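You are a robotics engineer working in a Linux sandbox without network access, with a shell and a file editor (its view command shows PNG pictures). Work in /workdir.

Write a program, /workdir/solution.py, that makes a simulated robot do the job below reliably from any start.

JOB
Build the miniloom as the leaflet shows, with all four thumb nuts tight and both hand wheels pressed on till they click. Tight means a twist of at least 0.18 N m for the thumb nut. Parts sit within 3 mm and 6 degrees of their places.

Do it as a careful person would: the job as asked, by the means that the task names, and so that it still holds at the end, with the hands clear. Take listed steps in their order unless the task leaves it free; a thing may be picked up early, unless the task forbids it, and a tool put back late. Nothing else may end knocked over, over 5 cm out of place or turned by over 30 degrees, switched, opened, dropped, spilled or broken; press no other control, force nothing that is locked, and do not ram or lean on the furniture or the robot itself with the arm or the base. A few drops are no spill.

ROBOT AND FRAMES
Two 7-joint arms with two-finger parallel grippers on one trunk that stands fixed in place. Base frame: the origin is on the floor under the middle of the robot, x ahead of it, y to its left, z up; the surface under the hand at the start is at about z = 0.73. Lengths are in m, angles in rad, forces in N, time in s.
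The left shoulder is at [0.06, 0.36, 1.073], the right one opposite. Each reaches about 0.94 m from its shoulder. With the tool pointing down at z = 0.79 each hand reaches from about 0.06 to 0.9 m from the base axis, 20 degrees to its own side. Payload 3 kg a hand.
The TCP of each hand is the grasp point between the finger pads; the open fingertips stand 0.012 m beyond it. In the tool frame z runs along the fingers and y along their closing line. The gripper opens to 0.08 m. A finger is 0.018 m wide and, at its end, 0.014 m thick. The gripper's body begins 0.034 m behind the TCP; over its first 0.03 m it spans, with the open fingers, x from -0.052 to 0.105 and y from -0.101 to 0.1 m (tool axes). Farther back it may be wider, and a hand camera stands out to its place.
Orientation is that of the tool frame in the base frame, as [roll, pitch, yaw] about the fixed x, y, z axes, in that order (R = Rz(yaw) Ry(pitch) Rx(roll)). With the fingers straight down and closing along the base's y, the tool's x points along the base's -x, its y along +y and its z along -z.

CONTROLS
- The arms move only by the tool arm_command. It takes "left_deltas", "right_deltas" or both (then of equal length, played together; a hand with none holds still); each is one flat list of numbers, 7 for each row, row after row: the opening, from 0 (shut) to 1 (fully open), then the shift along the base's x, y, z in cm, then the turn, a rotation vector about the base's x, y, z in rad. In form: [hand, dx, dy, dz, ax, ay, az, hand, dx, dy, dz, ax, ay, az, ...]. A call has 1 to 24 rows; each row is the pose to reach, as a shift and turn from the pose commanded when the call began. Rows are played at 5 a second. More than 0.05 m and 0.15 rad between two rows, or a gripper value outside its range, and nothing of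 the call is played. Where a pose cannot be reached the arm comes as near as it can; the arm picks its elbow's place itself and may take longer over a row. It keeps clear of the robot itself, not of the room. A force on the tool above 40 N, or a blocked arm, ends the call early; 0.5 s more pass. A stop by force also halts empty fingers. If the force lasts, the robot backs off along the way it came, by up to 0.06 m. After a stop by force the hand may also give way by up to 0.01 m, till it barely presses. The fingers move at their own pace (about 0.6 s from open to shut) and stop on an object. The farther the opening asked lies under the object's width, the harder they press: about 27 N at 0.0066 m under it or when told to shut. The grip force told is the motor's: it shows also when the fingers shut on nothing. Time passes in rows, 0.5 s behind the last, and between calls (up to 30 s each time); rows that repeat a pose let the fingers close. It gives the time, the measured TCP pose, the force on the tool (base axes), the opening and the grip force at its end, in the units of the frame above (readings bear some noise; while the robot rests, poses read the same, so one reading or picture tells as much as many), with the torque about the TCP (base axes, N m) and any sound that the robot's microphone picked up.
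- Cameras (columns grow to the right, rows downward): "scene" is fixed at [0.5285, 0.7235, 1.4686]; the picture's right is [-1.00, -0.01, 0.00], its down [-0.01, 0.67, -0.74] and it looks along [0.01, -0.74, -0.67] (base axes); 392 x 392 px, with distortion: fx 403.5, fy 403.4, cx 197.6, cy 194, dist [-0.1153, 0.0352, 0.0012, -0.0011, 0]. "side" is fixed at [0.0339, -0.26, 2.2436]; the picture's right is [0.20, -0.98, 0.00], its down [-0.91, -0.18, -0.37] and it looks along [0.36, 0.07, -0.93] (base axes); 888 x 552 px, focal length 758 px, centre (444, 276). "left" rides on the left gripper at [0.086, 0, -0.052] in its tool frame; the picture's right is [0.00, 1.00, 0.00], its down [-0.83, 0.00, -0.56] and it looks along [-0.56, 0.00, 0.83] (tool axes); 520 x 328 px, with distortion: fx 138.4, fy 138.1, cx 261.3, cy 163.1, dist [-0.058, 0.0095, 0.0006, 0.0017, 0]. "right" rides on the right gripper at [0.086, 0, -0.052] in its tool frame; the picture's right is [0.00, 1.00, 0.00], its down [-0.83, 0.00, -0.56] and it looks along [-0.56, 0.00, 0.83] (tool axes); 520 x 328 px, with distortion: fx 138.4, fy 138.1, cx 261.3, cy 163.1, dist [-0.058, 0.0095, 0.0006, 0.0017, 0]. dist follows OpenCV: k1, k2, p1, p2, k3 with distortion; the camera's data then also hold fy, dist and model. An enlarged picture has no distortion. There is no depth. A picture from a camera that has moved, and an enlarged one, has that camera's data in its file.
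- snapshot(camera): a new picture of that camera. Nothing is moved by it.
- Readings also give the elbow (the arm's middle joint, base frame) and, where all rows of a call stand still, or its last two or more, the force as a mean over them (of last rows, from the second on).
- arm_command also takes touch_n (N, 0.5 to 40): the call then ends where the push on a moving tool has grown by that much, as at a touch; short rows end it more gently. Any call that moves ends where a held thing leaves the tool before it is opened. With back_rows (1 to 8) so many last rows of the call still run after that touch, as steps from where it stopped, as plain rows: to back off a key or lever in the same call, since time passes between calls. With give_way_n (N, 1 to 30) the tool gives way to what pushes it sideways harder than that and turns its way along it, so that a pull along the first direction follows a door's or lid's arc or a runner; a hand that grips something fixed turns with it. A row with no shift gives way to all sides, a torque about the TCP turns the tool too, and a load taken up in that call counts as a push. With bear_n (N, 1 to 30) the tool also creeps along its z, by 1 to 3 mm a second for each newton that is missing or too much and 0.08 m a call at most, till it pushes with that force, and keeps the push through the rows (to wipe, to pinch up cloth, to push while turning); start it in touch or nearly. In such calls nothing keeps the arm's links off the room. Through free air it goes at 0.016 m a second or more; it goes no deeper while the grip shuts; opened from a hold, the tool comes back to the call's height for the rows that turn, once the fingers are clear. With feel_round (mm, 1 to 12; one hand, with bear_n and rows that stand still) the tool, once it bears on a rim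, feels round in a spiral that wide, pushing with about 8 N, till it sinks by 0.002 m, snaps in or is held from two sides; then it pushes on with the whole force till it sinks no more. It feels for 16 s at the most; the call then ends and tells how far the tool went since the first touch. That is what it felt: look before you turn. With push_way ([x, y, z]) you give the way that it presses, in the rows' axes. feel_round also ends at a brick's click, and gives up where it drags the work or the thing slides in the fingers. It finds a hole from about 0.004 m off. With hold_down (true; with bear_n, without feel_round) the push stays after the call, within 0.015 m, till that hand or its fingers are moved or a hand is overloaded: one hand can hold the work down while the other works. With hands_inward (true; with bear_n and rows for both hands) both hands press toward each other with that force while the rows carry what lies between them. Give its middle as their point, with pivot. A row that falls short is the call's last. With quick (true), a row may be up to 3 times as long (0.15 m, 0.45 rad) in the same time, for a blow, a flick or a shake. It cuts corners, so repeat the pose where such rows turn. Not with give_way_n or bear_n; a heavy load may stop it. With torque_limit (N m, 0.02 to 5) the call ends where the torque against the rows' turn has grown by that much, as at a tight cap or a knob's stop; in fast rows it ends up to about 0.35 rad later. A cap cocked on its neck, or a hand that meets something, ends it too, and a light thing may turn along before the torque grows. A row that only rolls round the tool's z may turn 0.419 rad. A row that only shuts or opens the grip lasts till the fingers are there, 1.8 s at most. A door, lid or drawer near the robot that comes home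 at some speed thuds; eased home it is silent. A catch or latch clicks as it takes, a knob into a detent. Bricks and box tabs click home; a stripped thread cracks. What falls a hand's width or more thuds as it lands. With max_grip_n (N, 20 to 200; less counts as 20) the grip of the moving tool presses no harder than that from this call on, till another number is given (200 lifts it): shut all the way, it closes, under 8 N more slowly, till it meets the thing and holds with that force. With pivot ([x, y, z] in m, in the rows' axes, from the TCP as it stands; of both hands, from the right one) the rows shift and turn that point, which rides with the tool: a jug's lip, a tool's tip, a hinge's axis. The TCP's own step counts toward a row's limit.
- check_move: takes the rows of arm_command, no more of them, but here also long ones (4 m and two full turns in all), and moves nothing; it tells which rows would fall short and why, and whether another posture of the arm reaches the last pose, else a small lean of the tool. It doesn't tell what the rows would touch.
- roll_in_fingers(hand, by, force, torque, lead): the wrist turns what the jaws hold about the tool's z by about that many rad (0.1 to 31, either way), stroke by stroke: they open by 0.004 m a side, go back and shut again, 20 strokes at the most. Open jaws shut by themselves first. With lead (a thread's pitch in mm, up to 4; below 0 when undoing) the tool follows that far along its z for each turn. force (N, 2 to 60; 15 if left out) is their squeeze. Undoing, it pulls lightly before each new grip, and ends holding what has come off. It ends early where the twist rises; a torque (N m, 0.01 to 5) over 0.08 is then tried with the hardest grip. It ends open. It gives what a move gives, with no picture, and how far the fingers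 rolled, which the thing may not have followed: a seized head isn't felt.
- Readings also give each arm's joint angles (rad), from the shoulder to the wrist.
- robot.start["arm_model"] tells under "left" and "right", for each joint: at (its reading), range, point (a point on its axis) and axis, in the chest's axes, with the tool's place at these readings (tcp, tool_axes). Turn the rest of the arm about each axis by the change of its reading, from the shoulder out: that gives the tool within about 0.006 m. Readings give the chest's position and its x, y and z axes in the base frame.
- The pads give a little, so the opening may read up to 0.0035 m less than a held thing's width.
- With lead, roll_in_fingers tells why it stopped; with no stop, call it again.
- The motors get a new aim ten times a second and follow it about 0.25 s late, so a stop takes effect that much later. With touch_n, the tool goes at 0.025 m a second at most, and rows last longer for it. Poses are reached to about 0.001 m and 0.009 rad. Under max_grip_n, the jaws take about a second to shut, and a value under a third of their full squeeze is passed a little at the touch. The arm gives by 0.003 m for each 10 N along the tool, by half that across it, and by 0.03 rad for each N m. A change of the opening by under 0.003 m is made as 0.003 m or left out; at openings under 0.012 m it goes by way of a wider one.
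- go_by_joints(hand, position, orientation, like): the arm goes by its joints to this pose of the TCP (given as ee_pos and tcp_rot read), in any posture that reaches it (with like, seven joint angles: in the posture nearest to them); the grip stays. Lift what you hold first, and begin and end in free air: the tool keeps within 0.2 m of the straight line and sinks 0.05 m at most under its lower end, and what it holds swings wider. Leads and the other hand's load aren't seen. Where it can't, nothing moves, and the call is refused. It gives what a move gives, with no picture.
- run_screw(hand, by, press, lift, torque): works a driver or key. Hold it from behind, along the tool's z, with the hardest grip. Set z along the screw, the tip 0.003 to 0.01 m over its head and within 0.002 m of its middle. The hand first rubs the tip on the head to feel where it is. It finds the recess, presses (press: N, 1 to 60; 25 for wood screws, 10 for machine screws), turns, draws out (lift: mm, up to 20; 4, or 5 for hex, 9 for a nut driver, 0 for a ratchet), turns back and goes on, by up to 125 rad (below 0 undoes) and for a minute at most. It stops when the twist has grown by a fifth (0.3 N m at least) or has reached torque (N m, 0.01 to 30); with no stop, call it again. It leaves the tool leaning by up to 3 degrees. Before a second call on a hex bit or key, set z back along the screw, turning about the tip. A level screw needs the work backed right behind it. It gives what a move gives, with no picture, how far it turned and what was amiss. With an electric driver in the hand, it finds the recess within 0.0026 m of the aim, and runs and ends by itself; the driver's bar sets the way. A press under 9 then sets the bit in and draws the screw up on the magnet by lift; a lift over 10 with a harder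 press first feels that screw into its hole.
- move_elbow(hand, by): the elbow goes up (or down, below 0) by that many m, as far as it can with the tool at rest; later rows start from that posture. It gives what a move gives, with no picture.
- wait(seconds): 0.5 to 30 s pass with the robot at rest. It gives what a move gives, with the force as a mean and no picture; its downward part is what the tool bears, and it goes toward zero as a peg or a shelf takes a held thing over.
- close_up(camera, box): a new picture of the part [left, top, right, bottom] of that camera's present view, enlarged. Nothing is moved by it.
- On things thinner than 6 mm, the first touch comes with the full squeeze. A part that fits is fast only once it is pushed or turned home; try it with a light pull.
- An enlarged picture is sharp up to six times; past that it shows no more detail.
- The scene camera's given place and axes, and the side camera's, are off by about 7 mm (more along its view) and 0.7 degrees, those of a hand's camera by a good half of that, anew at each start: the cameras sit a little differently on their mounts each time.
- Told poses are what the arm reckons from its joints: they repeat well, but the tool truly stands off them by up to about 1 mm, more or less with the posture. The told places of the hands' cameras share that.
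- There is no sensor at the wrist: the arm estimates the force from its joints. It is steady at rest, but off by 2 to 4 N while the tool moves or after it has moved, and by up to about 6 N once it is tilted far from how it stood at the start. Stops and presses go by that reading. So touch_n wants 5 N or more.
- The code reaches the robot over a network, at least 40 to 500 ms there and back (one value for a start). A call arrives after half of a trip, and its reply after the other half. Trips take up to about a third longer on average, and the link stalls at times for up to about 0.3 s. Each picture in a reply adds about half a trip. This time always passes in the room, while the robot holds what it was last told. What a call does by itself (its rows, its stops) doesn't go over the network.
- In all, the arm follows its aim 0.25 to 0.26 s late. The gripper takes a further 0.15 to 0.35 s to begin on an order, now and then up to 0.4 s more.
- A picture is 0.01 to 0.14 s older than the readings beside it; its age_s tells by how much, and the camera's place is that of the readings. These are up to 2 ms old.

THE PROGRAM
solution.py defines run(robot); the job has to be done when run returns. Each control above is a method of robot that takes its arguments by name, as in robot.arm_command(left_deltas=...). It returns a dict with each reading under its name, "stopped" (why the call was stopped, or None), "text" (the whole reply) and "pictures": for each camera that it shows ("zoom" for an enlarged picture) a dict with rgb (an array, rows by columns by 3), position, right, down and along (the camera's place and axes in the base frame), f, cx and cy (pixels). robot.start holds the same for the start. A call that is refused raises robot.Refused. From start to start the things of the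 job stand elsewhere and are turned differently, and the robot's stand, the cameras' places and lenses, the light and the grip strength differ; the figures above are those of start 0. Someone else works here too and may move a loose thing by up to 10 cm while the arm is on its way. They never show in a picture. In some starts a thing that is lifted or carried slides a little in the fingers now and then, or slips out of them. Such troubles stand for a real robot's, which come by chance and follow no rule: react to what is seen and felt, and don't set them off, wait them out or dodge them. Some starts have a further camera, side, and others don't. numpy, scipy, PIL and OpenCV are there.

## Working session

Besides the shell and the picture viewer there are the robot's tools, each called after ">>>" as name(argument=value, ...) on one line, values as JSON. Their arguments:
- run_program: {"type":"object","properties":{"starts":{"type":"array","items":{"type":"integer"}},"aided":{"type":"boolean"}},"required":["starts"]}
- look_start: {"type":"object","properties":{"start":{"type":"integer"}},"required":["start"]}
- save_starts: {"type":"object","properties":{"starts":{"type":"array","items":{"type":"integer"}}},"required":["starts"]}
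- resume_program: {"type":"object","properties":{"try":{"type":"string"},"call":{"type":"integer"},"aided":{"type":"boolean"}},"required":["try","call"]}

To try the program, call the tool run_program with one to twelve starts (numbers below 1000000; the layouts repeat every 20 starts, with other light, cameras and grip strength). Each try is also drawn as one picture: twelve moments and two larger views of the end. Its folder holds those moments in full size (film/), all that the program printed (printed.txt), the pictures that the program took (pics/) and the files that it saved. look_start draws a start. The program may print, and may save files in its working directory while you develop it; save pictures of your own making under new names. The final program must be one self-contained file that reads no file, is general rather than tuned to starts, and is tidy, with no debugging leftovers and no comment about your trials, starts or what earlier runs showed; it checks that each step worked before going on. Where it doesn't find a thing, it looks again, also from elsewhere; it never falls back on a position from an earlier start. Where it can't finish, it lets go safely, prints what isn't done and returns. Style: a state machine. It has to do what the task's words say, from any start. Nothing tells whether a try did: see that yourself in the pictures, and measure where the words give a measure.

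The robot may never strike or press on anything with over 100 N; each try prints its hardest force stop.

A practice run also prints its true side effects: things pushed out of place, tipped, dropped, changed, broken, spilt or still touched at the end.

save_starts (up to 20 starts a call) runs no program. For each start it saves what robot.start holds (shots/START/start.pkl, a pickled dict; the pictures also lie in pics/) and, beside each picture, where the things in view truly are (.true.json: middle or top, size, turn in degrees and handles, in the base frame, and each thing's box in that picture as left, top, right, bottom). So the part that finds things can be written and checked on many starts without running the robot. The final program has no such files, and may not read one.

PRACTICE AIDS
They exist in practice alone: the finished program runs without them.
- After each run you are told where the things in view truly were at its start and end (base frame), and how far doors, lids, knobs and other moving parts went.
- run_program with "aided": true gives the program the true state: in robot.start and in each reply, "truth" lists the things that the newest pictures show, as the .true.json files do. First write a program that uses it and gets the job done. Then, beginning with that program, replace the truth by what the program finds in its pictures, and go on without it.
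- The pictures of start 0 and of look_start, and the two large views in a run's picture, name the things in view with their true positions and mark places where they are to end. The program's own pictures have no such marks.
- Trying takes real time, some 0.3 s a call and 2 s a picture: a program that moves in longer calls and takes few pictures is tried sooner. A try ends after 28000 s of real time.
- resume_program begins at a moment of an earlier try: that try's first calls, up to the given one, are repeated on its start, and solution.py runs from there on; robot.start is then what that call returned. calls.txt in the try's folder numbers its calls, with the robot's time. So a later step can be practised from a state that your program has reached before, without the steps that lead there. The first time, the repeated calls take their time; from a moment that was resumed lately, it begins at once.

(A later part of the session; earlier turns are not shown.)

```bash
cd /workdir && grep -n "class Relief" -A75 src/e_bench.py; sed -n 450,520p runs/050_start463/log.txt | cut -c1-220
```

```text
93:class Relief:
94-    """A height map of some bodies, for finding free ground and the height to travel at."""
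95-
96-    CELL = 5 * MM
97-    CORNER, SIZE = np.array([-0.1, -1.2]), (300, 480)
98-
99-    def __init__(self, bodies):
100-        points = np.vstack([body.skin for body in bodies])
101-        heights = np.full(self.SIZE, TABLE_Z)
102-        np.maximum.at(heights, self.cells(points), points[:, 2])
103-        self.heights = ndimage.grey_closing(heights, 4)
104-        self.padded = np.maximum(ndimage.maximum_filter(heights, 9), TABLE_Z + 0.045)
105-
106-    def cells(self, points):
107-        cells = np.clip(np.round((points[..., :2] - self.CORNER) / self.CELL), 0, np.subtract(self.SIZE, 1))
108-        return cells[..., 0].astype(int), cells[..., 1].astype(int)
109-
110-    def room(self, floor):
111-        """For each cell: how far the ground round it is level at that height."""
112-        return ndimage.distance_transform_edt(np.abs(self.heights - floor) < 2.5 * MM) * self.CELL
113-
114-    def route(self, hand, start, goal, load=()):
115-        """The corners of a way up, across and down that clears everything, or None.
116-        `load` holds the points of what the hand carries, in the tool's frame."""
117-        points = np.vstack([PALM.skin, fingers(30).skin, fingers(80).skin, *load])
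118-        routes = []
119-        for pulls in itertools.product((0, 0.5, 1), repeat=2):
120-            turns = [shifted(end, X * pull * (np.clip(end[0, 3], 0.45, 0.5) - end[0, 3]))
121-                     for end, pull in zip((start, goal), pulls)]
122-            flat = [start] + [corner for corner, pull in zip(turns, pulls) if pull] + [goal]
123-            height = max(self.height_for(step, points) for step in [start] + through(hand, flat, 0.025))
124-            corners = [eased(hand, shifted(corner, Z * max(height - corner[2, 3], 0))) for corner in flat]
125-            least = min(reach_margin(hand, start), reach_margin(hand, goal), 0) - 0.003
126-            if all(reach_margin(hand, step) > least for step in through(hand, corners, 0.025)[1:]):
127-                routes.append((height + 0.01 * sum(pulls), corners + [goal]))
128-                if height < TABLE_Z + 0.25:
129-                    break
130-        return min(routes, key=lambda route: route[0])[1] if routes else None
131-
132-    def height_for(self, tool, points):
133-        points = carry(tool, points)
134-        return tool[2, 3] + (self.padded[self.cells(points)] - points[:, 2]).max() + 0.025
626 t1166 r1577 approach == left nut mid 0 pitch -0 cost 7.3 from [-116.0, -444.0, -14.0] to [45.0, -64.0, 330.0] HANDOVER
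   check: left hand would fall short: row 4 (row 4: the arm would meet the other arm; short by 0.094 m and 0.0 rad; another posture of the arm reaches the last pose)
   reach: left hand out of reach, approached as far as the arm can: row 1
   reach: left hand out of reach, approached as far as the arm can: row 1
   check: left hand would fall short: row 4 (row 4: the arm would meet the other arm; short by 0.094 m and 0.0 rad; another posture of the arm reaches the last pose)
634 t1177 r1583 plan 
634 t1177 r1585 approach == left nut mid 0 pitch -0 cost 7.3 from [-116.0, -444.0, -14.0] to [45.0, -64.0, 330.0] HANDOVER
   check: left hand would fall short: row 4 (row 4: the arm would meet the other arm; short by 0.106 m and 0.0 rad; another posture of the arm reaches the last pose)
   check: left hand would fall short: row 4 (row 4: the arm would meet the other arm; short by 0.106 m and 0.0 rad; another posture of the arm reaches the last pose)
640 t1182 r1588 plan 
640 t1182 r1590 approach == left nut mid 0 pitch -0 cost 7.3 from [-116.0, -444.0, -14.0] to [45.0, -64.0, 330.0] HANDOVER
   check: left hand would fall short: row 4 (row 4: the arm would meet the other arm; short by 0.089 m and 0.0 rad; another posture of the arm reaches the last pose)
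   check: left hand would fall short: row 4 (row 4: the arm would meet the other arm; short by 0.093 m and 0.0 rad; another posture of the arm reaches the last pose)
646 t1187 r1593 plan 
646 t1187 r1594 approach == left nut mid 0 pitch -0 cost 7.3 from [-116.0, -444.0, -14.0] to [45.0, -64.0, 330.0] HANDOVER
   check: left hand would fall short: row 4 (row 4: the arm would meet the other arm; short by 0.106 m and 0.0 rad; another posture of the arm reaches the last pose)
   check: left hand would fall short: row 4 (row 4: the arm would meet the other arm; short by 0.104 m and 0.0 rad; another posture of the arm reaches the last pose)
652 t1192 r1597 plan 
652 t1192 r1599 approach == left nut mid 0 pitch -0 cost 7.5 from [-116.0, -444.0, -14.0] to [45.0, -64.0, 330.0] HANDOVER
   check: left hand would fall short: row 4 (row 4: the arm would meet the other arm; short by 0.114 m and 0.0 rad; another posture of the arm reaches the last pose)
   check: left hand would fall short: row 4 (row 4: the arm would meet the other arm; short by 0.114 m and 0.0 rad; another posture of the arm reaches the last pose)
658 t1197 r1603 plan 
658 t1197 r1605 approach == left nut mid 0 pitch -0 cost 7.5 from [-116.0, -444.0, -14.0] to [45.0, -64.0, 330.0] HANDOVER
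   check: left hand would fall short: row 4 (row 4: the arm would meet the other arm; short by 0.106 m and 0.0 rad; another posture of the arm reaches the last pose)
   check: left hand would fall short: row 4 (row 4: the arm would meet the other arm; short by 0.108 m and 0.0 rad; another posture of the arm reaches the last pose)
664 t1203 r1608 plan 
664 t1203 r1610 approach == left nut mid 0 pitch -0 cost 7.5 from [-116.0, -444.0, -14.0] to [45.0, -64.0, 330.0] HANDOVER
   check: left hand would fall short: row 4 (row 4: the arm would meet the other arm; short by 0.114 m and 0.0 rad; another posture of the arm reaches the last pose)
   check: left hand would fall short: row 4 (row 4: the arm would meet the other arm; short by 0.114 m and 0.0 rad; another posture of the arm reaches the last pose)
670 t1208 r1613 plan 
670 t1208 r1615 approach == left nut mid 0 pitch -0 cost 7.5 from [-116.0, -444.0, -14.0] to [45.0, -64.0, 330.0] HANDOVER
   check: left hand would fall short: row 4 (row 4: the arm would meet the other arm; short by 0.117 m and 0.0 rad; another posture of the arm reaches the last pose)
   check: left hand would fall short: row 4 (row 4: the arm would meet the other arm; short by 0.121 m and 0.0 rad; another posture of the arm reaches the last pose)
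676 t1213 r1618 plan 
676 t1213 r1620 approach == left nut mid 0 pitch -0 cost 7.5 from [-116.0, -444.0, -14.0] to [45.0, -64.0, 330.0] HANDOVER
   check: left hand would fall short: row 4 (row 4: the arm would meet the other arm; short by 0.124 m and 0.0 rad; another posture of the arm reaches the last pose)
   check: left hand would fall short: row 4 (row 4: the arm would meet the other arm; short by 0.116 m and 0.0 rad; another posture of the arm reaches the last pose)
682 t1219 r1624 plan 
682 t1219 r1626 approach == left nut mid 0 pitch -0 cost 7.5 from [-116.0, -444.0, -14.0] to [45.0, -64.0, 330.0] HANDOVER
   check: left hand would fall short: row 4 (row 4: the arm would meet the other arm; short by 0.103 m and 0.0 rad; another posture of the arm reaches the last pose)
   check: left hand would fall short: row 4 (row 4: the arm would meet the other arm; short by 0.105 m and 0.0 rad; another posture of the arm reaches the last pose)
688 t1224 r1629 plan 
688 t1224 r1632 approach == left nut mid -0 pitch 0 cost 7.5 from [-116.0, -444.0, -14.0] to [45.0, -64.0, 330.0] HANDOVER
   check: left hand would fall short: row 6, 7 (row 6: the arm would meet the other arm; short by 0.104 m and 0.0 rad; another posture of the arm reaches the last pose)
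   reach: left hand out of reach, approached as far as the arm can: row 1
   check: left hand would fall short: row 2 (row 2: the arm would meet the other arm; short by 0.012 m and 0.0 rad; another posture of the arm reaches the last pose)
696 t1238 r1639 plan 
696 t1238 r1642 approach == left nut mid -1 pitch 18 cost 7.8 from [-116.0, -444.0, -14.0] to [45.0, -65.0, 332.0] HANDOVER
   check: left hand would fall short: row 5 (row 5: the arm would meet the other arm; short by 0.012 m and 0.209 rad; another posture of the arm reaches the last pose)
   check: left hand would fall short: row 2 (row 2: the arm would meet the other arm; short by 0.012 m and 0.0 rad; another posture of the arm reaches the last pose)
702 t1252 r1649 plan 
702 t1252 r1652 approach == right nut mid -0 pitch -36 cost 8.4 from [-116.0, -444.0, -14.0] to [44.0, -62.0, 327.0] HANDOVER
   reach: left hand out of reach, approached as far as the arm can: row 1
709 t1270 r1661 inspect  q [-0.6, -0.0, 0.2, 2.9, 0.8, 0.8, 0.2]
   locate nut [0.86, 0.74, 0.91] [-0.3, 0.4, 0.0, -0.0, -0.0, -11.9]
   locate nut [0.9, 0.95, 0.9] [-0.3, 0.3, -0.1, -0.0, -0.0, 24.8]
   locate nut [0.9, 0.95, 0.9] [-0.0, 0.2, -0.1, -0.0, -0.0, 24.7]
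   locate nut [0.86, 0.74, 0.91] [-0.1, -0.3, 0.0, -0.0, -0.0, -1.1]
711 t1270 r1663 plan 
711 t1270 r1664 approach == left nut mid 0 pitch 0 cost 2.7 from [-116.0, -443.0, -14.0] to [106.0, 91.0, 94.0] 
   check: left hand would fall short: row 3 (row 3: the arm would meet the other arm; short by 0.057 m and 0.087 rad; another posture of the arm reaches the last pose)
   reach: left hand out of reach, approached as far as the arm can: row 1
   check: left hand would fall short: row 4 (row 4: the arm would meet the other arm; short by 0.038 m and 0.0 rad; another posture of the arm reaches the last pose)
720 t1286 r1672 plan 
720 t1286 r1673 approach == left nut mid 0 pitch 0 cost 2.7 from [-116.0, -443.0, -14.0] to [106.0, 91.0, 94.0] 
   check: left hand would fall short: row 4 (row 4: the arm would meet the other arm; short by 0.038 m and 0.0 rad; another posture of the arm reaches the last pose)
   check: left hand would fall short: row 4 (row 4: the arm would meet the other arm; short by 0.038 m and 0.0 rad; another posture of the arm reaches the last pose)
726 t1289 r1676 plan 
726 t1289 r1676 approach == left nut mid 0 pitch 0 cost 2.7 from [-116.0, -443.0, -14.0] to [106.0, 91.0, 94.0] 
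   check: left hand would fall short: row 4 (row 4: the arm would meet the other arm; short by 0.038 m and 0.0 rad; another posture of the arm reaches the last pose)
   check: left hand would fall short: row 4 (row 4: the arm would meet the other arm; short by 0.038 m and 0.0 rad; another posture of the arm reaches the last pose)
```

```bash
cd /workdir && grep -v "check:\|reach:" runs/050_start463/log.txt | awk '/^[0-9]/{c=$1} c>=700&&c<=1150' | grep -v "left nut mid" | grep -vE '^[0-9]+ t[0-9]+ r[0-9]+ plan' | cut -c1-170 | head -70; for r in runs/050_*; do echo $r $(grep -c "other arm" $r/log.txt) $(grep -c "check:" $r/log.txt) $(grep -cE '^[0-9]+ t[0-9]+ r[0-9]+ plan' $r/log.txt); done
```

```text
702 t1252 r1652 approach == right nut mid -0 pitch -36 cost 8.4 from [-116.0, -444.0, -14.0] to [44.0, -62.0, 327.0] HANDOVER
709 t1270 r1661 inspect  q [-0.6, -0.0, 0.2, 2.9, 0.8, 0.8, 0.2]
   locate nut [0.86, 0.74, 0.91] [-0.3, 0.4, 0.0, -0.0, -0.0, -11.9]
   locate nut [0.9, 0.95, 0.9] [-0.3, 0.3, -0.1, -0.0, -0.0, 24.8]
   locate nut [0.9, 0.95, 0.9] [-0.0, 0.2, -0.1, -0.0, -0.0, 24.7]
   locate nut [0.86, 0.74, 0.91] [-0.1, -0.3, 0.0, -0.0, -0.0, -1.1]
806 t1362 r1736 inspect  q [0.7, 1.4, 1.2, 1.0, -1.2, 1.3, -0.2]
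   locate nut [0.74, 0.68, 0.94] [0.9, 1.6, -0.2, 0.0, -0.0, -98.4]
   locate nut [0.81, 0.64, 0.97] [-0.3, -2.1, 0.1, -0.0, 0.0, 23.1]
   locate nut [0.81, 0.64, 0.97] [-0.4, -2.4, 0.1, -0.0, 0.0, 45.7]
   locate nut [0.74, 0.68, 0.94] [0.2, -0.2, -0.2, 0.0, -0.0, 39.9]
808 t1362 r1741 approach == right nut mid -0 pitch -36 cost 8.8 from [-116.0, -443.0, -14.0] to [44.0, -62.0, 327.0] HANDOVER
810 t1371 r1745 recover  q [0.7, 1.5, 1.4, 1.0, -1.4, 1.5, -0.1]
811 t1372 r1746 unbend 
814 t1380 r1753 approach == right nut mid -0 pitch -36 cost 8.8 from [-116.0, -443.0, -14.0] to [44.0, -62.0, 327.0] HANDOVER
822 t1401 r1764 inspect  q [-0.5, -0.1, 0.1, 3.0, 1.0, 0.7, 0.3]
   locate nut [0.86, 0.74, 0.92] [-0.4, 0.1, 0.0, -0.0, 0.0, 24.0]
   locate nut [0.91, 0.95, 0.9] [0.2, 0.5, -0.2, -0.0, 0.0, -25.2]
   locate nut [0.91, 0.95, 0.9] [-0.0, 0.6, -0.1, -0.0, 0.0, -24.7]
   locate nut [0.86, 0.74, 0.92] [0.1, 0.3, 0.0, -0.0, 0.0, 3.8]
836 t1428 r1784 inspect  q [0.7, 1.5, 1.2, 1.0, -1.3, 1.4, -0.2]
   locate nut [0.73, 0.67, 0.94] [1.1, 1.5, -0.2, 0.0, -0.0, -85.3]
   locate nut [0.81, 0.65, 0.97] [-0.8, -2.2, 0.1, -0.0, 0.0, 38.0]
   locate nut [0.81, 0.65, 0.97] [-0.7, -2.0, 0.1, -0.0, 0.0, 36.0]
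   locate nut [0.73, 0.67, 0.94] [-0.3, -0.0, -0.2, 0.0, -0.0, -10.7]
843 t1438 r1794 recover  q [0.7, 1.4, 1.1, 1.0, -1.2, 1.3, -0.2]
844 t1439 r1794 unbend 
867 t1482 r1834 approach == right nut mid -0 pitch -36 cost 8.9 from [-116.0, -443.0, -14.0] to [44.0, -62.0, 327.0] HANDOVER
874 t1502 r1844 inspect  q [-0.5, -0.1, 0.2, 3.0, 1.1, 0.7, 0.3]
   locate nut [0.87, 0.76, 0.91] [-0.6, 0.5, 0.0, -0.0, 0.0, 21.2]
   locate nut [0.91, 0.96, 0.9] [0.3, 0.4, -0.2, -0.0, 0.0, -42.3]
   locate nut [0.91, 0.96, 0.9] [-0.0, 0.5, -0.2, -0.0, 0.0, -42.4]
   locate nut [0.87, 0.76, 0.91] [0.1, 0.3, 0.0, -0.0, 0.0, 8.5]
893 t1531 r1873 approach == right nut mid 0 pitch -30 cost 3.3 from [-116.0, -443.0, -14.0] to [-32.0, -272.0, -14.0] ASIDE
900 t1552 r1883 inspect  q [0.1, -0.1, -0.4, 3.0, 0.8, 0.6, -2.8]
   locate nut [0.7, 0.76, 0.56] [1.2, -3.3, -0.4, -0.0, -0.0, 57.5]
   locate nut [0.83, 0.81, 0.62] [-0.5, 4.2, 0.4, 0.0, -0.0, -55.7]
   locate nut [0.83, 0.8, 0.61] [-0.6, 4.0, 0.4, 0.0, -0.0, -61.0]
   locate nut [0.71, 0.78, 0.57] [0.2, 0.2, -0.3, -0.0, -0.0, 16.4]
902 t1552 r1889 approach == right nut mid -0 pitch -36 cost 8.9 from [-116.0, -442.0, -14.0] to [44.0, -62.0, 327.0] HANDOVER
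907 t1567 r1896 inspect  q [-0.2, -0.1, -0.2, 3.0, 1.1, 0.7, 0.3]
   locate nut [0.86, 0.75, 0.91] [-0.6, -1.1, 0.0, -0.0, 0.0, -32.3]
   locate nut [0.88, 0.94, 0.89] [-0.1, 0.2, -0.1, -0.0, 0.0, 20.6]
   locate nut [0.88, 0.93, 0.89] [0.1, 0.1, -0.1, -0.0, 0.0, 26.6]
   locate nut [0.87, 0.76, 0.91] [-0.1, -0.3, 0.0, -0.0, 0.0, -8.9]
909 t1567 r1903 approach == right nut mid 0 pitch -30 cost 3.3 from [-116.0, -443.0, -14.0] to [-32.0, -272.0, -14.0] ASIDE
914 t1584 r1911 inspect  q [0.1, -0.1, -0.4, 3.0, 0.8, 0.6, -2.8]
   locate nut [0.67, 0.74, 0.52] [1.2, -3.0, -0.4, -0.0, -0.0, 10.5]
   locate nut [0.79, 0.75, 0.59] [-0.3, 4.0, 0.2, 0.0, 0.0, -44.0]
   locate nut [0.81, 0.78, 0.57] [-0.6, 4.0, 0.4, 0.0, 0.0, -36.0]
   locate nut [0.69, 0.76, 0.53] [0.2, 0.2, -0.3, -0.0, -0.0, 17.7]
916 t1584 r1916 approach == right nut mid -0 pitch -36 cost 9.0 from [-116.0, -441.0, -14.0] to [44.0, -62.0, 327.0] HANDOVER
921 t1599 r1924 inspect  q [-0.2, -0.1, -0.2, 3.0, 1.1, 0.7, 0.3]
   locate nut [0.86, 0.74, 0.91] [-0.6, -1.4, 0.0, -0.0, 0.0, 23.3]
   locate nut [0.89, 0.94, 0.89] [0.3, 0.4, -0.1, -0.0, 0.0, 17.9]
   locate nut [0.89, 0.94, 0.89] [0.0, 0.5, -0.1, -0.0, 0.0, 7.2]
   locate nut [0.86, 0.75, 0.91] [0.1, 0.3, -0.0, -0.0, 0.0, 45.3]
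923 t1599 r1931 approach == right nut mid 0 pitch -30 cost 3.3 from [-116.0, -442.0, -14.0] to [-32.0, -272.0, -14.0] ASIDE
929 t1617 r1939 inspect  q [0.1, -0.1, -0.4, 3.0, 0.8, 0.6, -2.8]
   locate nut [0.67, 0.74, 0.51] [1.2, -3.2, -0.4, -0.0, -0.0, -127.9]
   locate nut [0.8, 0.78, 0.56] [-0.5, 4.2, 0.3, 0.0, -0.0, 60.1]
   locate nut [0.8, 0.78, 0.56] [-0.7, 4.0, 0.4, 0.0, -0.0, 65.6]
   locate nut [0.69, 0.77, 0.52] [0.2, 0.2, -0.3, -0.0, -0.0, 7.8]
931 t1617 r1945 approach == right nut mid -0 pitch -36 cost 9.4 from [-116.0, -442.0, -14.0] to [44.0, -62.0, 327.0] HANDOVER
936 t1632 r1952 inspect  q [-0.2, -0.0, -0.2, 3.0, 0.9, 0.7, 0.3]
   locate nut [0.87, 0.77, 0.91] [-0.5, -1.6, 0.0, -0.0, 0.0, -30.3]
   locate nut [0.9, 0.95, 0.89] [0.2, 0.4, -0.1, -0.0, 0.0, 38.8]
   locate nut [0.9, 0.95, 0.89] [-0.1, 0.5, -0.1, -0.0, 0.0, 36.7]
   locate nut [0.87, 0.77, 0.91] [0.1, 0.2, 0.0, -0.0, 0.0, -7.4]
938 t1632 r1959 approach == right nut mid -0 pitch 30 cost 3.4 from [-116.0, -443.0, -14.0] to [-32.0, -272.0, -14.0] ASIDE
runs/050_start460 0 0 23
runs/050_start463 99 99 94
runs/050_start467 0 6 30
runs/050_start470 0 0 22
runs/050_start471 0 0 23
runs/050_start472 0 0 24
runs/050_start474 0 0 24
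runs/050_start475 0 0 26
runs/050_start476 0 0 24
runs/050_start477 0 0 24
runs/050_start478 0 0 24
runs/050_start479 0 0 26
```

```bash
cd /workdir && for r in runs/0[34]*_start*; do [ -f $r/log.txt ] && n=$(grep -c "other arm" $r/log.txt) && [ "$n" != 0 ] && echo $r $n $(grep -cE '^[0-9]+ t[0-9]+ r[0-9]+ plan' $r/log.txt) $(grep "other arm" $r/log.txt | head -1 | cut -c1-120); done; cat ed.py
```

```text
runs/033_start103 3 32 check: right hand would fall short: row 3, 5 (row 3: the arm would meet the other arm; short by 0.047 m and 0.07 rad;
runs/033_start107 7 68 reach: left hand out of reach, approached as far as the arm can: row 5 (row 5: the arm would meet the other arm; shor
runs/033_start115 4 32 check: right hand would fall short: row 4, 5, 6 (row 4: the arm would meet the other arm; short by 0.101 m and 0.401
runs/034_start123 9 28 check: right hand would fall short: row 3, 5 (row 3: the arm would meet the other arm; short by 0.047 m and 0.07 rad;
runs/034_start127 2 30 reach: left hand out of reach, approached as far as the arm can: row 5 (row 5: the arm would meet the other arm; shor
runs/034_start147 1 33 check: right hand would fall short: row 2 (row 2: the arm would meet the other arm; short by 0.012 m and 0.017 rad; a
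runs/036_start163 10 37 check: right hand would fall short: row 3, 4, 5 (row 3: the arm would meet the other arm; short by 0.039 m and 0.122
runs/036_start183 4 28 check: right hand would fall short: row 2 (row 2: the arm would meet the other arm; short by 0.025 m and 0.052 rad; a
runs/043_start303 5 30 check: right hand would fall short: row 2 (row 2: the arm would meet the other arm; short by 0.043 m and 0.14 rad; an
def ed(p,*pairs):
    p='/workdir/'+p; s=open(p).read()
    for a,b in zip(pairs[::2],pairs[1::2]):
        assert s.count(a)>=1,('missing',a)
        s=s.replace(a,b)
    open(p,'w').write(s)
def sub(p,start,end,new):
    p='/workdir/'+p; s=open(p).read(); i=s.index(start); j=s.index(end,i+1) if end else len(s)
    open(p,'w').write(s[:i]+new+s[j:])
```

```bash
cd /workdir && grep -n "def right_way_round" -B2 -A22 src/g_find.py; grep -n "def locate" -A22 src/g_find.py; grep -v "check:\|reach:" runs/050_start463/log.txt | awk '/^[0-9]/{c=$1} c>=938&&c<=1150' | grep -vE '^[0-9]+ t[0-9]+ r[0-9]+ plan' | cut -c1-150 | head -50; ls runs/050_start463 | grep -E "^o(7|8|9)" | head -30
```

```text
215-        return outline.quality + 0.5 * np.median(evidence or 0)
216-
217:    def right_way_round(self, kind, sighting):
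218-        """The sighting, or a surer one with the part turned over where it lies."""
219-        frame, shape = sighting.frame, SHAPES[kind]
220-        if kind == 'beam':
221-            return self.at_rest(kind, max((frame, frame @ at(0, 0, 0, 180)), key=self.tip_shows), 4)
222-        if on_peg(kind, frame):
223-            return sighting if frame[1, 0] < 0 else self.at_rest(kind, frame @ at(4, 0, 0, 180), 4)
224-        middle, rivals = pose(shape.skin.mean(0)), []
225-        for rotation in (X / 2,) if kind in ('keeper', 'rail') else (X, Y, Z):
226-            turned = frame @ middle @ pose(rotation=turn(np.pi * rotation)) @ inverse(middle)
227-            rise = carry(frame, shape.corners)[:, 2].min() - carry(turned, shape.corners)[:, 2].min()
228-            rivals.append(self.at_rest(kind, shifted(turned, rise * Z), 5))
229-        rival = max(rivals, key=lambda other: other.sure)
230-        return rival if rival.sure > sighting.sure + 0.015 else sighting
231-
232-    def best_of(self, kind, frames, upright):
233-        """The surest sighting from any of these poses that does not run into a known body, or None."""
234-        def surest(sightings):
235-            return max((sighting for sighting in sightings if not overlaps(Body(kind, sighting.frame), self.known)),
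236-                       key=lambda sighting: sighting.sure, default=None)
237-
238-        best = surest(self.at_rest(kind, frame, 7) for frame in frames)
239-        if best and np.abs(best.frame[2, :3]).max() < 0.999:
179:    def locate(self, kind, frame, spread):
180-        """Fits a part near `frame`, within `spread` mm. If it lies level, or is seen from one side only,
181-        just its place and turn on the table are fitted."""
182-        planar = np.abs(frame[2, :3]).max() > 0.9999 or len(self.views) < 3
183-        axes = np.eye(3) if planar else frame[:3, :3]
184-        reach = np.ptp(carry(frame, SHAPES[kind].corners) @ axes, axis=0) / 2
185-        swing = np.degrees(1.5 * spread * MM / np.sqrt(reach @ reach - reach ** 2))
186-        freedom = np.r_[spread, spread, spread, swing] * ((1, 1, 0.1, 1e-3, 1e-3, 1) if planar else 1)
187-        found = fit([(SHAPES[kind], ALONE)], frame, self.nearest(frame[:3, 3]), self.known, freedom,
188-                    np.geomspace(0.8 * spread, 1.5, 5 if planar else 8), axes, slack=0.6 if len(self.views) < 3 else 1.2)
189-        collar_up = kind == 'nut' and found.frame[2, 2] < -0.9
190-        return Sighting(found, self.support(kind, found.frame), FAINT_EDGES * collar_up)
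191-
192-    def at_rest(self, kind, frame, spread):
193-        """A sighting near `frame`, laid flat if it nearly is. It is the less sure the more it floats or sinks in."""
194-        sighting = self.locate(kind, frame, spread)
195-        flat = settled(kind, sighting.frame)
196-        if length(flat[2] - sighting.frame[2]) > 0.03 or abs(flat[2, 3] - sighting.frame[2, 3]) > MM:
197-            sighting = self.locate(kind, flat, 3)
198-        sighting.frame = settled(kind, sighting.frame)
199-        skin = Body(kind, sighting.frame).skin
200-        gaps = [max(body.shape.distance(carry(inverse(body.frame), skin)).min(), 0) for body in self.known]
201-        sighting.sure -= np.clip(0.05 * (abs(min(gaps + [skin[:, 2].min() - TABLE_Z])) / MM - 1.5), 0, 0.3)
938 t1632 r1959 approach == right nut mid -0 pitch 30 cost 3.4 from [-116.0, -443.0, -14.0] to [-32.0, -272.0, -14.0] ASIDE
942 t1642 r1964 inspect  q [-0.1, -0.1, -0.2, 3.0, 0.9, 0.6, 0.3]
   locate nut [0.85, 0.89, 0.89] [0.2, 0.3, -0.1, -0.0, -0.0, 10.9]
   locate nut [0.84, 0.71, 0.91] [-0.2, -0.5, 0.0, -0.0, -0.0, -7.3]
   locate nut [0.84, 0.71, 0.91] [-0.0, -0.3, 0.0, -0.0, -0.0, -6.7]
   locate nut [0.86, 0.89, 0.89] [-0.2, 0.1, -0.1, -0.0, -0.0, 12.0]
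944 t1642 r1965 grasp 
947 t1650 r1969 lift 
948 t1652 r1971 carry 
950 t1659 r1976 set_down short 39.9 err [0.2, -0.1, 0.0, 0.0, 1.4, 0.4] F [0.5, 1.3, 1.0] w 24.8
   held [0.83, 0.78] 64 [0.4, -0.7, 0.9, 0.4, 1.0, -0.1]
952 t1662 r1979 release short -0.5 err [0.3, 0.5, 0.0, 0.0, 2.5, 0.7] F [0.5, 1.5, 1.1] w 24.8 h 0.3 proofs 2 roll 1.1 gf 40.8
954 t1667 r1982 check 
   locate nut [0.88, 0.95, 0.78] [0.2, 0.3, -0.0, -0.0, -0.0, 12.8]
955 t1667 r1982 unbend 
955 t1667 r1984 approach == right nut mid 0 pitch 0 cost 1.1 from [-32.0, -272.0, -14.0] to [-109.0, 90.0, 94.0] 
960 t1677 r1989 inspect  q [0.2, 0.1, 0.3, 2.9, -0.1, 0.2, -1.8]
   locate nut [0.72, 0.67, 0.92] [2.4, -0.4, -0.2, -0.0, -0.0, -185.7]
   locate nut [0.82, 0.67, 0.96] [-1.5, 1.4, 0.1, 0.0, 0.0, 90.3]
   locate nut [0.82, 0.67, 0.96] [-1.7, 1.6, 0.1, 0.0, 0.0, 34.4]
   locate nut [0.73, 0.67, 0.92] [-0.2, -0.0, -0.2, -0.0, -0.0, -180.8]
962 t1677 r1995 approach == left nut mid -0 pitch 0 cost 6.3 from [-31.0, -271.0, -14.0] to [45.0, -64.0, 330.0] HANDOVER
969 t1700 r2006 inspect  q [1.0, 0.7, 0.1, 1.8, -0.1, 0.7, -0.8]
   locate nut [0.84, 0.69, 0.96] [-0.4, -1.6, 0.1, -0.0, 0.0, -2.7]
   locate nut [0.77, 0.73, 0.93] [0.8, 2.3, -0.2, 0.0, -0.0, -66.8]
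   locate nut [0.76, 0.72, 0.93] [0.5, 2.1, -0.2, 0.0, -0.0, -60.5]
   locate nut [0.84, 0.68, 0.96] [-0.2, 0.3, 0.1, -0.0, 0.0, -7.2]
971 t1700 r2007 grasp 
974 t1708 r2012 lift 
975 t1710 r2014 carry 
977 t1718 r2023 hand_over short -0.2 err [-0.2, -0.3, 0.0, 5.1, -0.4, 0.5] F [-3.6, 3.5, -1.7] w 25.0
   held [0.85, 0.74] 77 [0.9, -0.5, 0.6, 0.4, -116.4, -0.0]
   held [0.76, 0.74] 56 [1.2, -0.5, 0.2, 0.3, -2.2, 0.0]
987 t1742 r2045 carry 
987 t1742 r2045 sight short 227.6 err [155.6, -163.0, 0.0, 1406.5, 818.7, -819.8] F [-2.4, -0.4, 1.4] w 25.3
   held [0.94, 0.88] 56 [0.1, 0.3, 0.0, 0.1, -1.1, 0.0]
   loom [0.93, 0.9] 262 [-0.5, -0.1, -0.5, -0.3, 0.7, 3.6]
991 t1752 r2054 align short 35.1 err [-1.0, -0.1, 0.0, 5.6, -1.7, -1.8] F [0.1, 1.8, 0.8] w 25.3
   held [0.91, 0.89] 54 [0.2, 0.2, -0.2, 0.3, -2.9, 0.0]
   loom [0.95, 0.93] 310 [-0.5, 0.2, -0.8, -0.7, 0.8, 0.9]
994 t1756 r2059 insert short 16.1 err [0.9, -0.5, 0.0, -2.1, 5.0, 0.8] F [-1.6, 0.5, 1.8] w 25.3 q [1.0, 0.4, 0.1, 2.2, -0.1, 0.6, -0.4]
   stop: stopped in row 7 (right hand): the force on the tool changed by as much as was asked; the commanded pose now l
      at [-0.6, 0.1, 7.5]
995 t1758 r2063 screw short 7.5 err [-0.6, 0.1, 0.0, 1.9, -2.2, 0.8] F [-0.7, 0.4, 1.0] w 25.0 h 7.5 proofs 0 roll 0.4 gf 40.2
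998 t1764 r2077 regrip short 7.2 err [0.7, -1.4, 0.0, -6.5, -1.2, -1997.3] F [-1.5, 0.4, 1.2] w 37.0 h 7.2 proofs 0 roll 2.3 gf 0.1
1001 t1769 r2080 screw short 6.9 err [0.4, -1.6, 0.0, 9.5, 3.2, 2663.8] F [-0.8, 1.3, 0.9] w 37.0 h 7.0 proofs 0 roll -2.0 gf 0.0
1004 t1776 r2097 regrip short 6.1 err [-0.0, -1.7, 0.0, 3.8, -10.0, -1737.4] F [-0.4, 1.9, -0.3] w 37.0 h 6.3 proofs 0 roll 2.0 gf 0.0
1006 t1780 r2099 screw short 5.9 err [0.2, -1.5, 0.0, 3.4, 9.0, 2695.8] F [-0.1, 1.7, 0.3] w 37.0 h 6.3 proofs 0 roll -2.0 gf 0.0
1009 t1787 r2114 regrip short 5.3 err [0.1, -1.5, 0.0, 4.2, -6.7, -1739.4] F [-0.9, 2.0, 0.6] w 36.7 h 5.6 proofs 0 roll 2.0 gf 0.0
1012 t1792 r2117 screw short 6.1 err [0.9, -1.9, 0.0, 6.5, 2.6, 2689.8] F [-0.8, 0.3, 0.9] w 36.7 h 5.8 proofs 0 roll -2.0 gf 0.0
o711_nut.jpg
o808_nut.jpg
o824_nut.jpg
o838_nut.jpg
o876_nut.jpg
o902_nut.jpg
o909_nut.jpg
o916_nut.jpg
o923_nut.jpg
o931_nut.jpg
o938_nut.jpg
o944_nut.jpg
o955_nut.jpg
o962_nut.jpg
o971_nut.jpg
o991_loom.jpg
o993_loom.jpg
```

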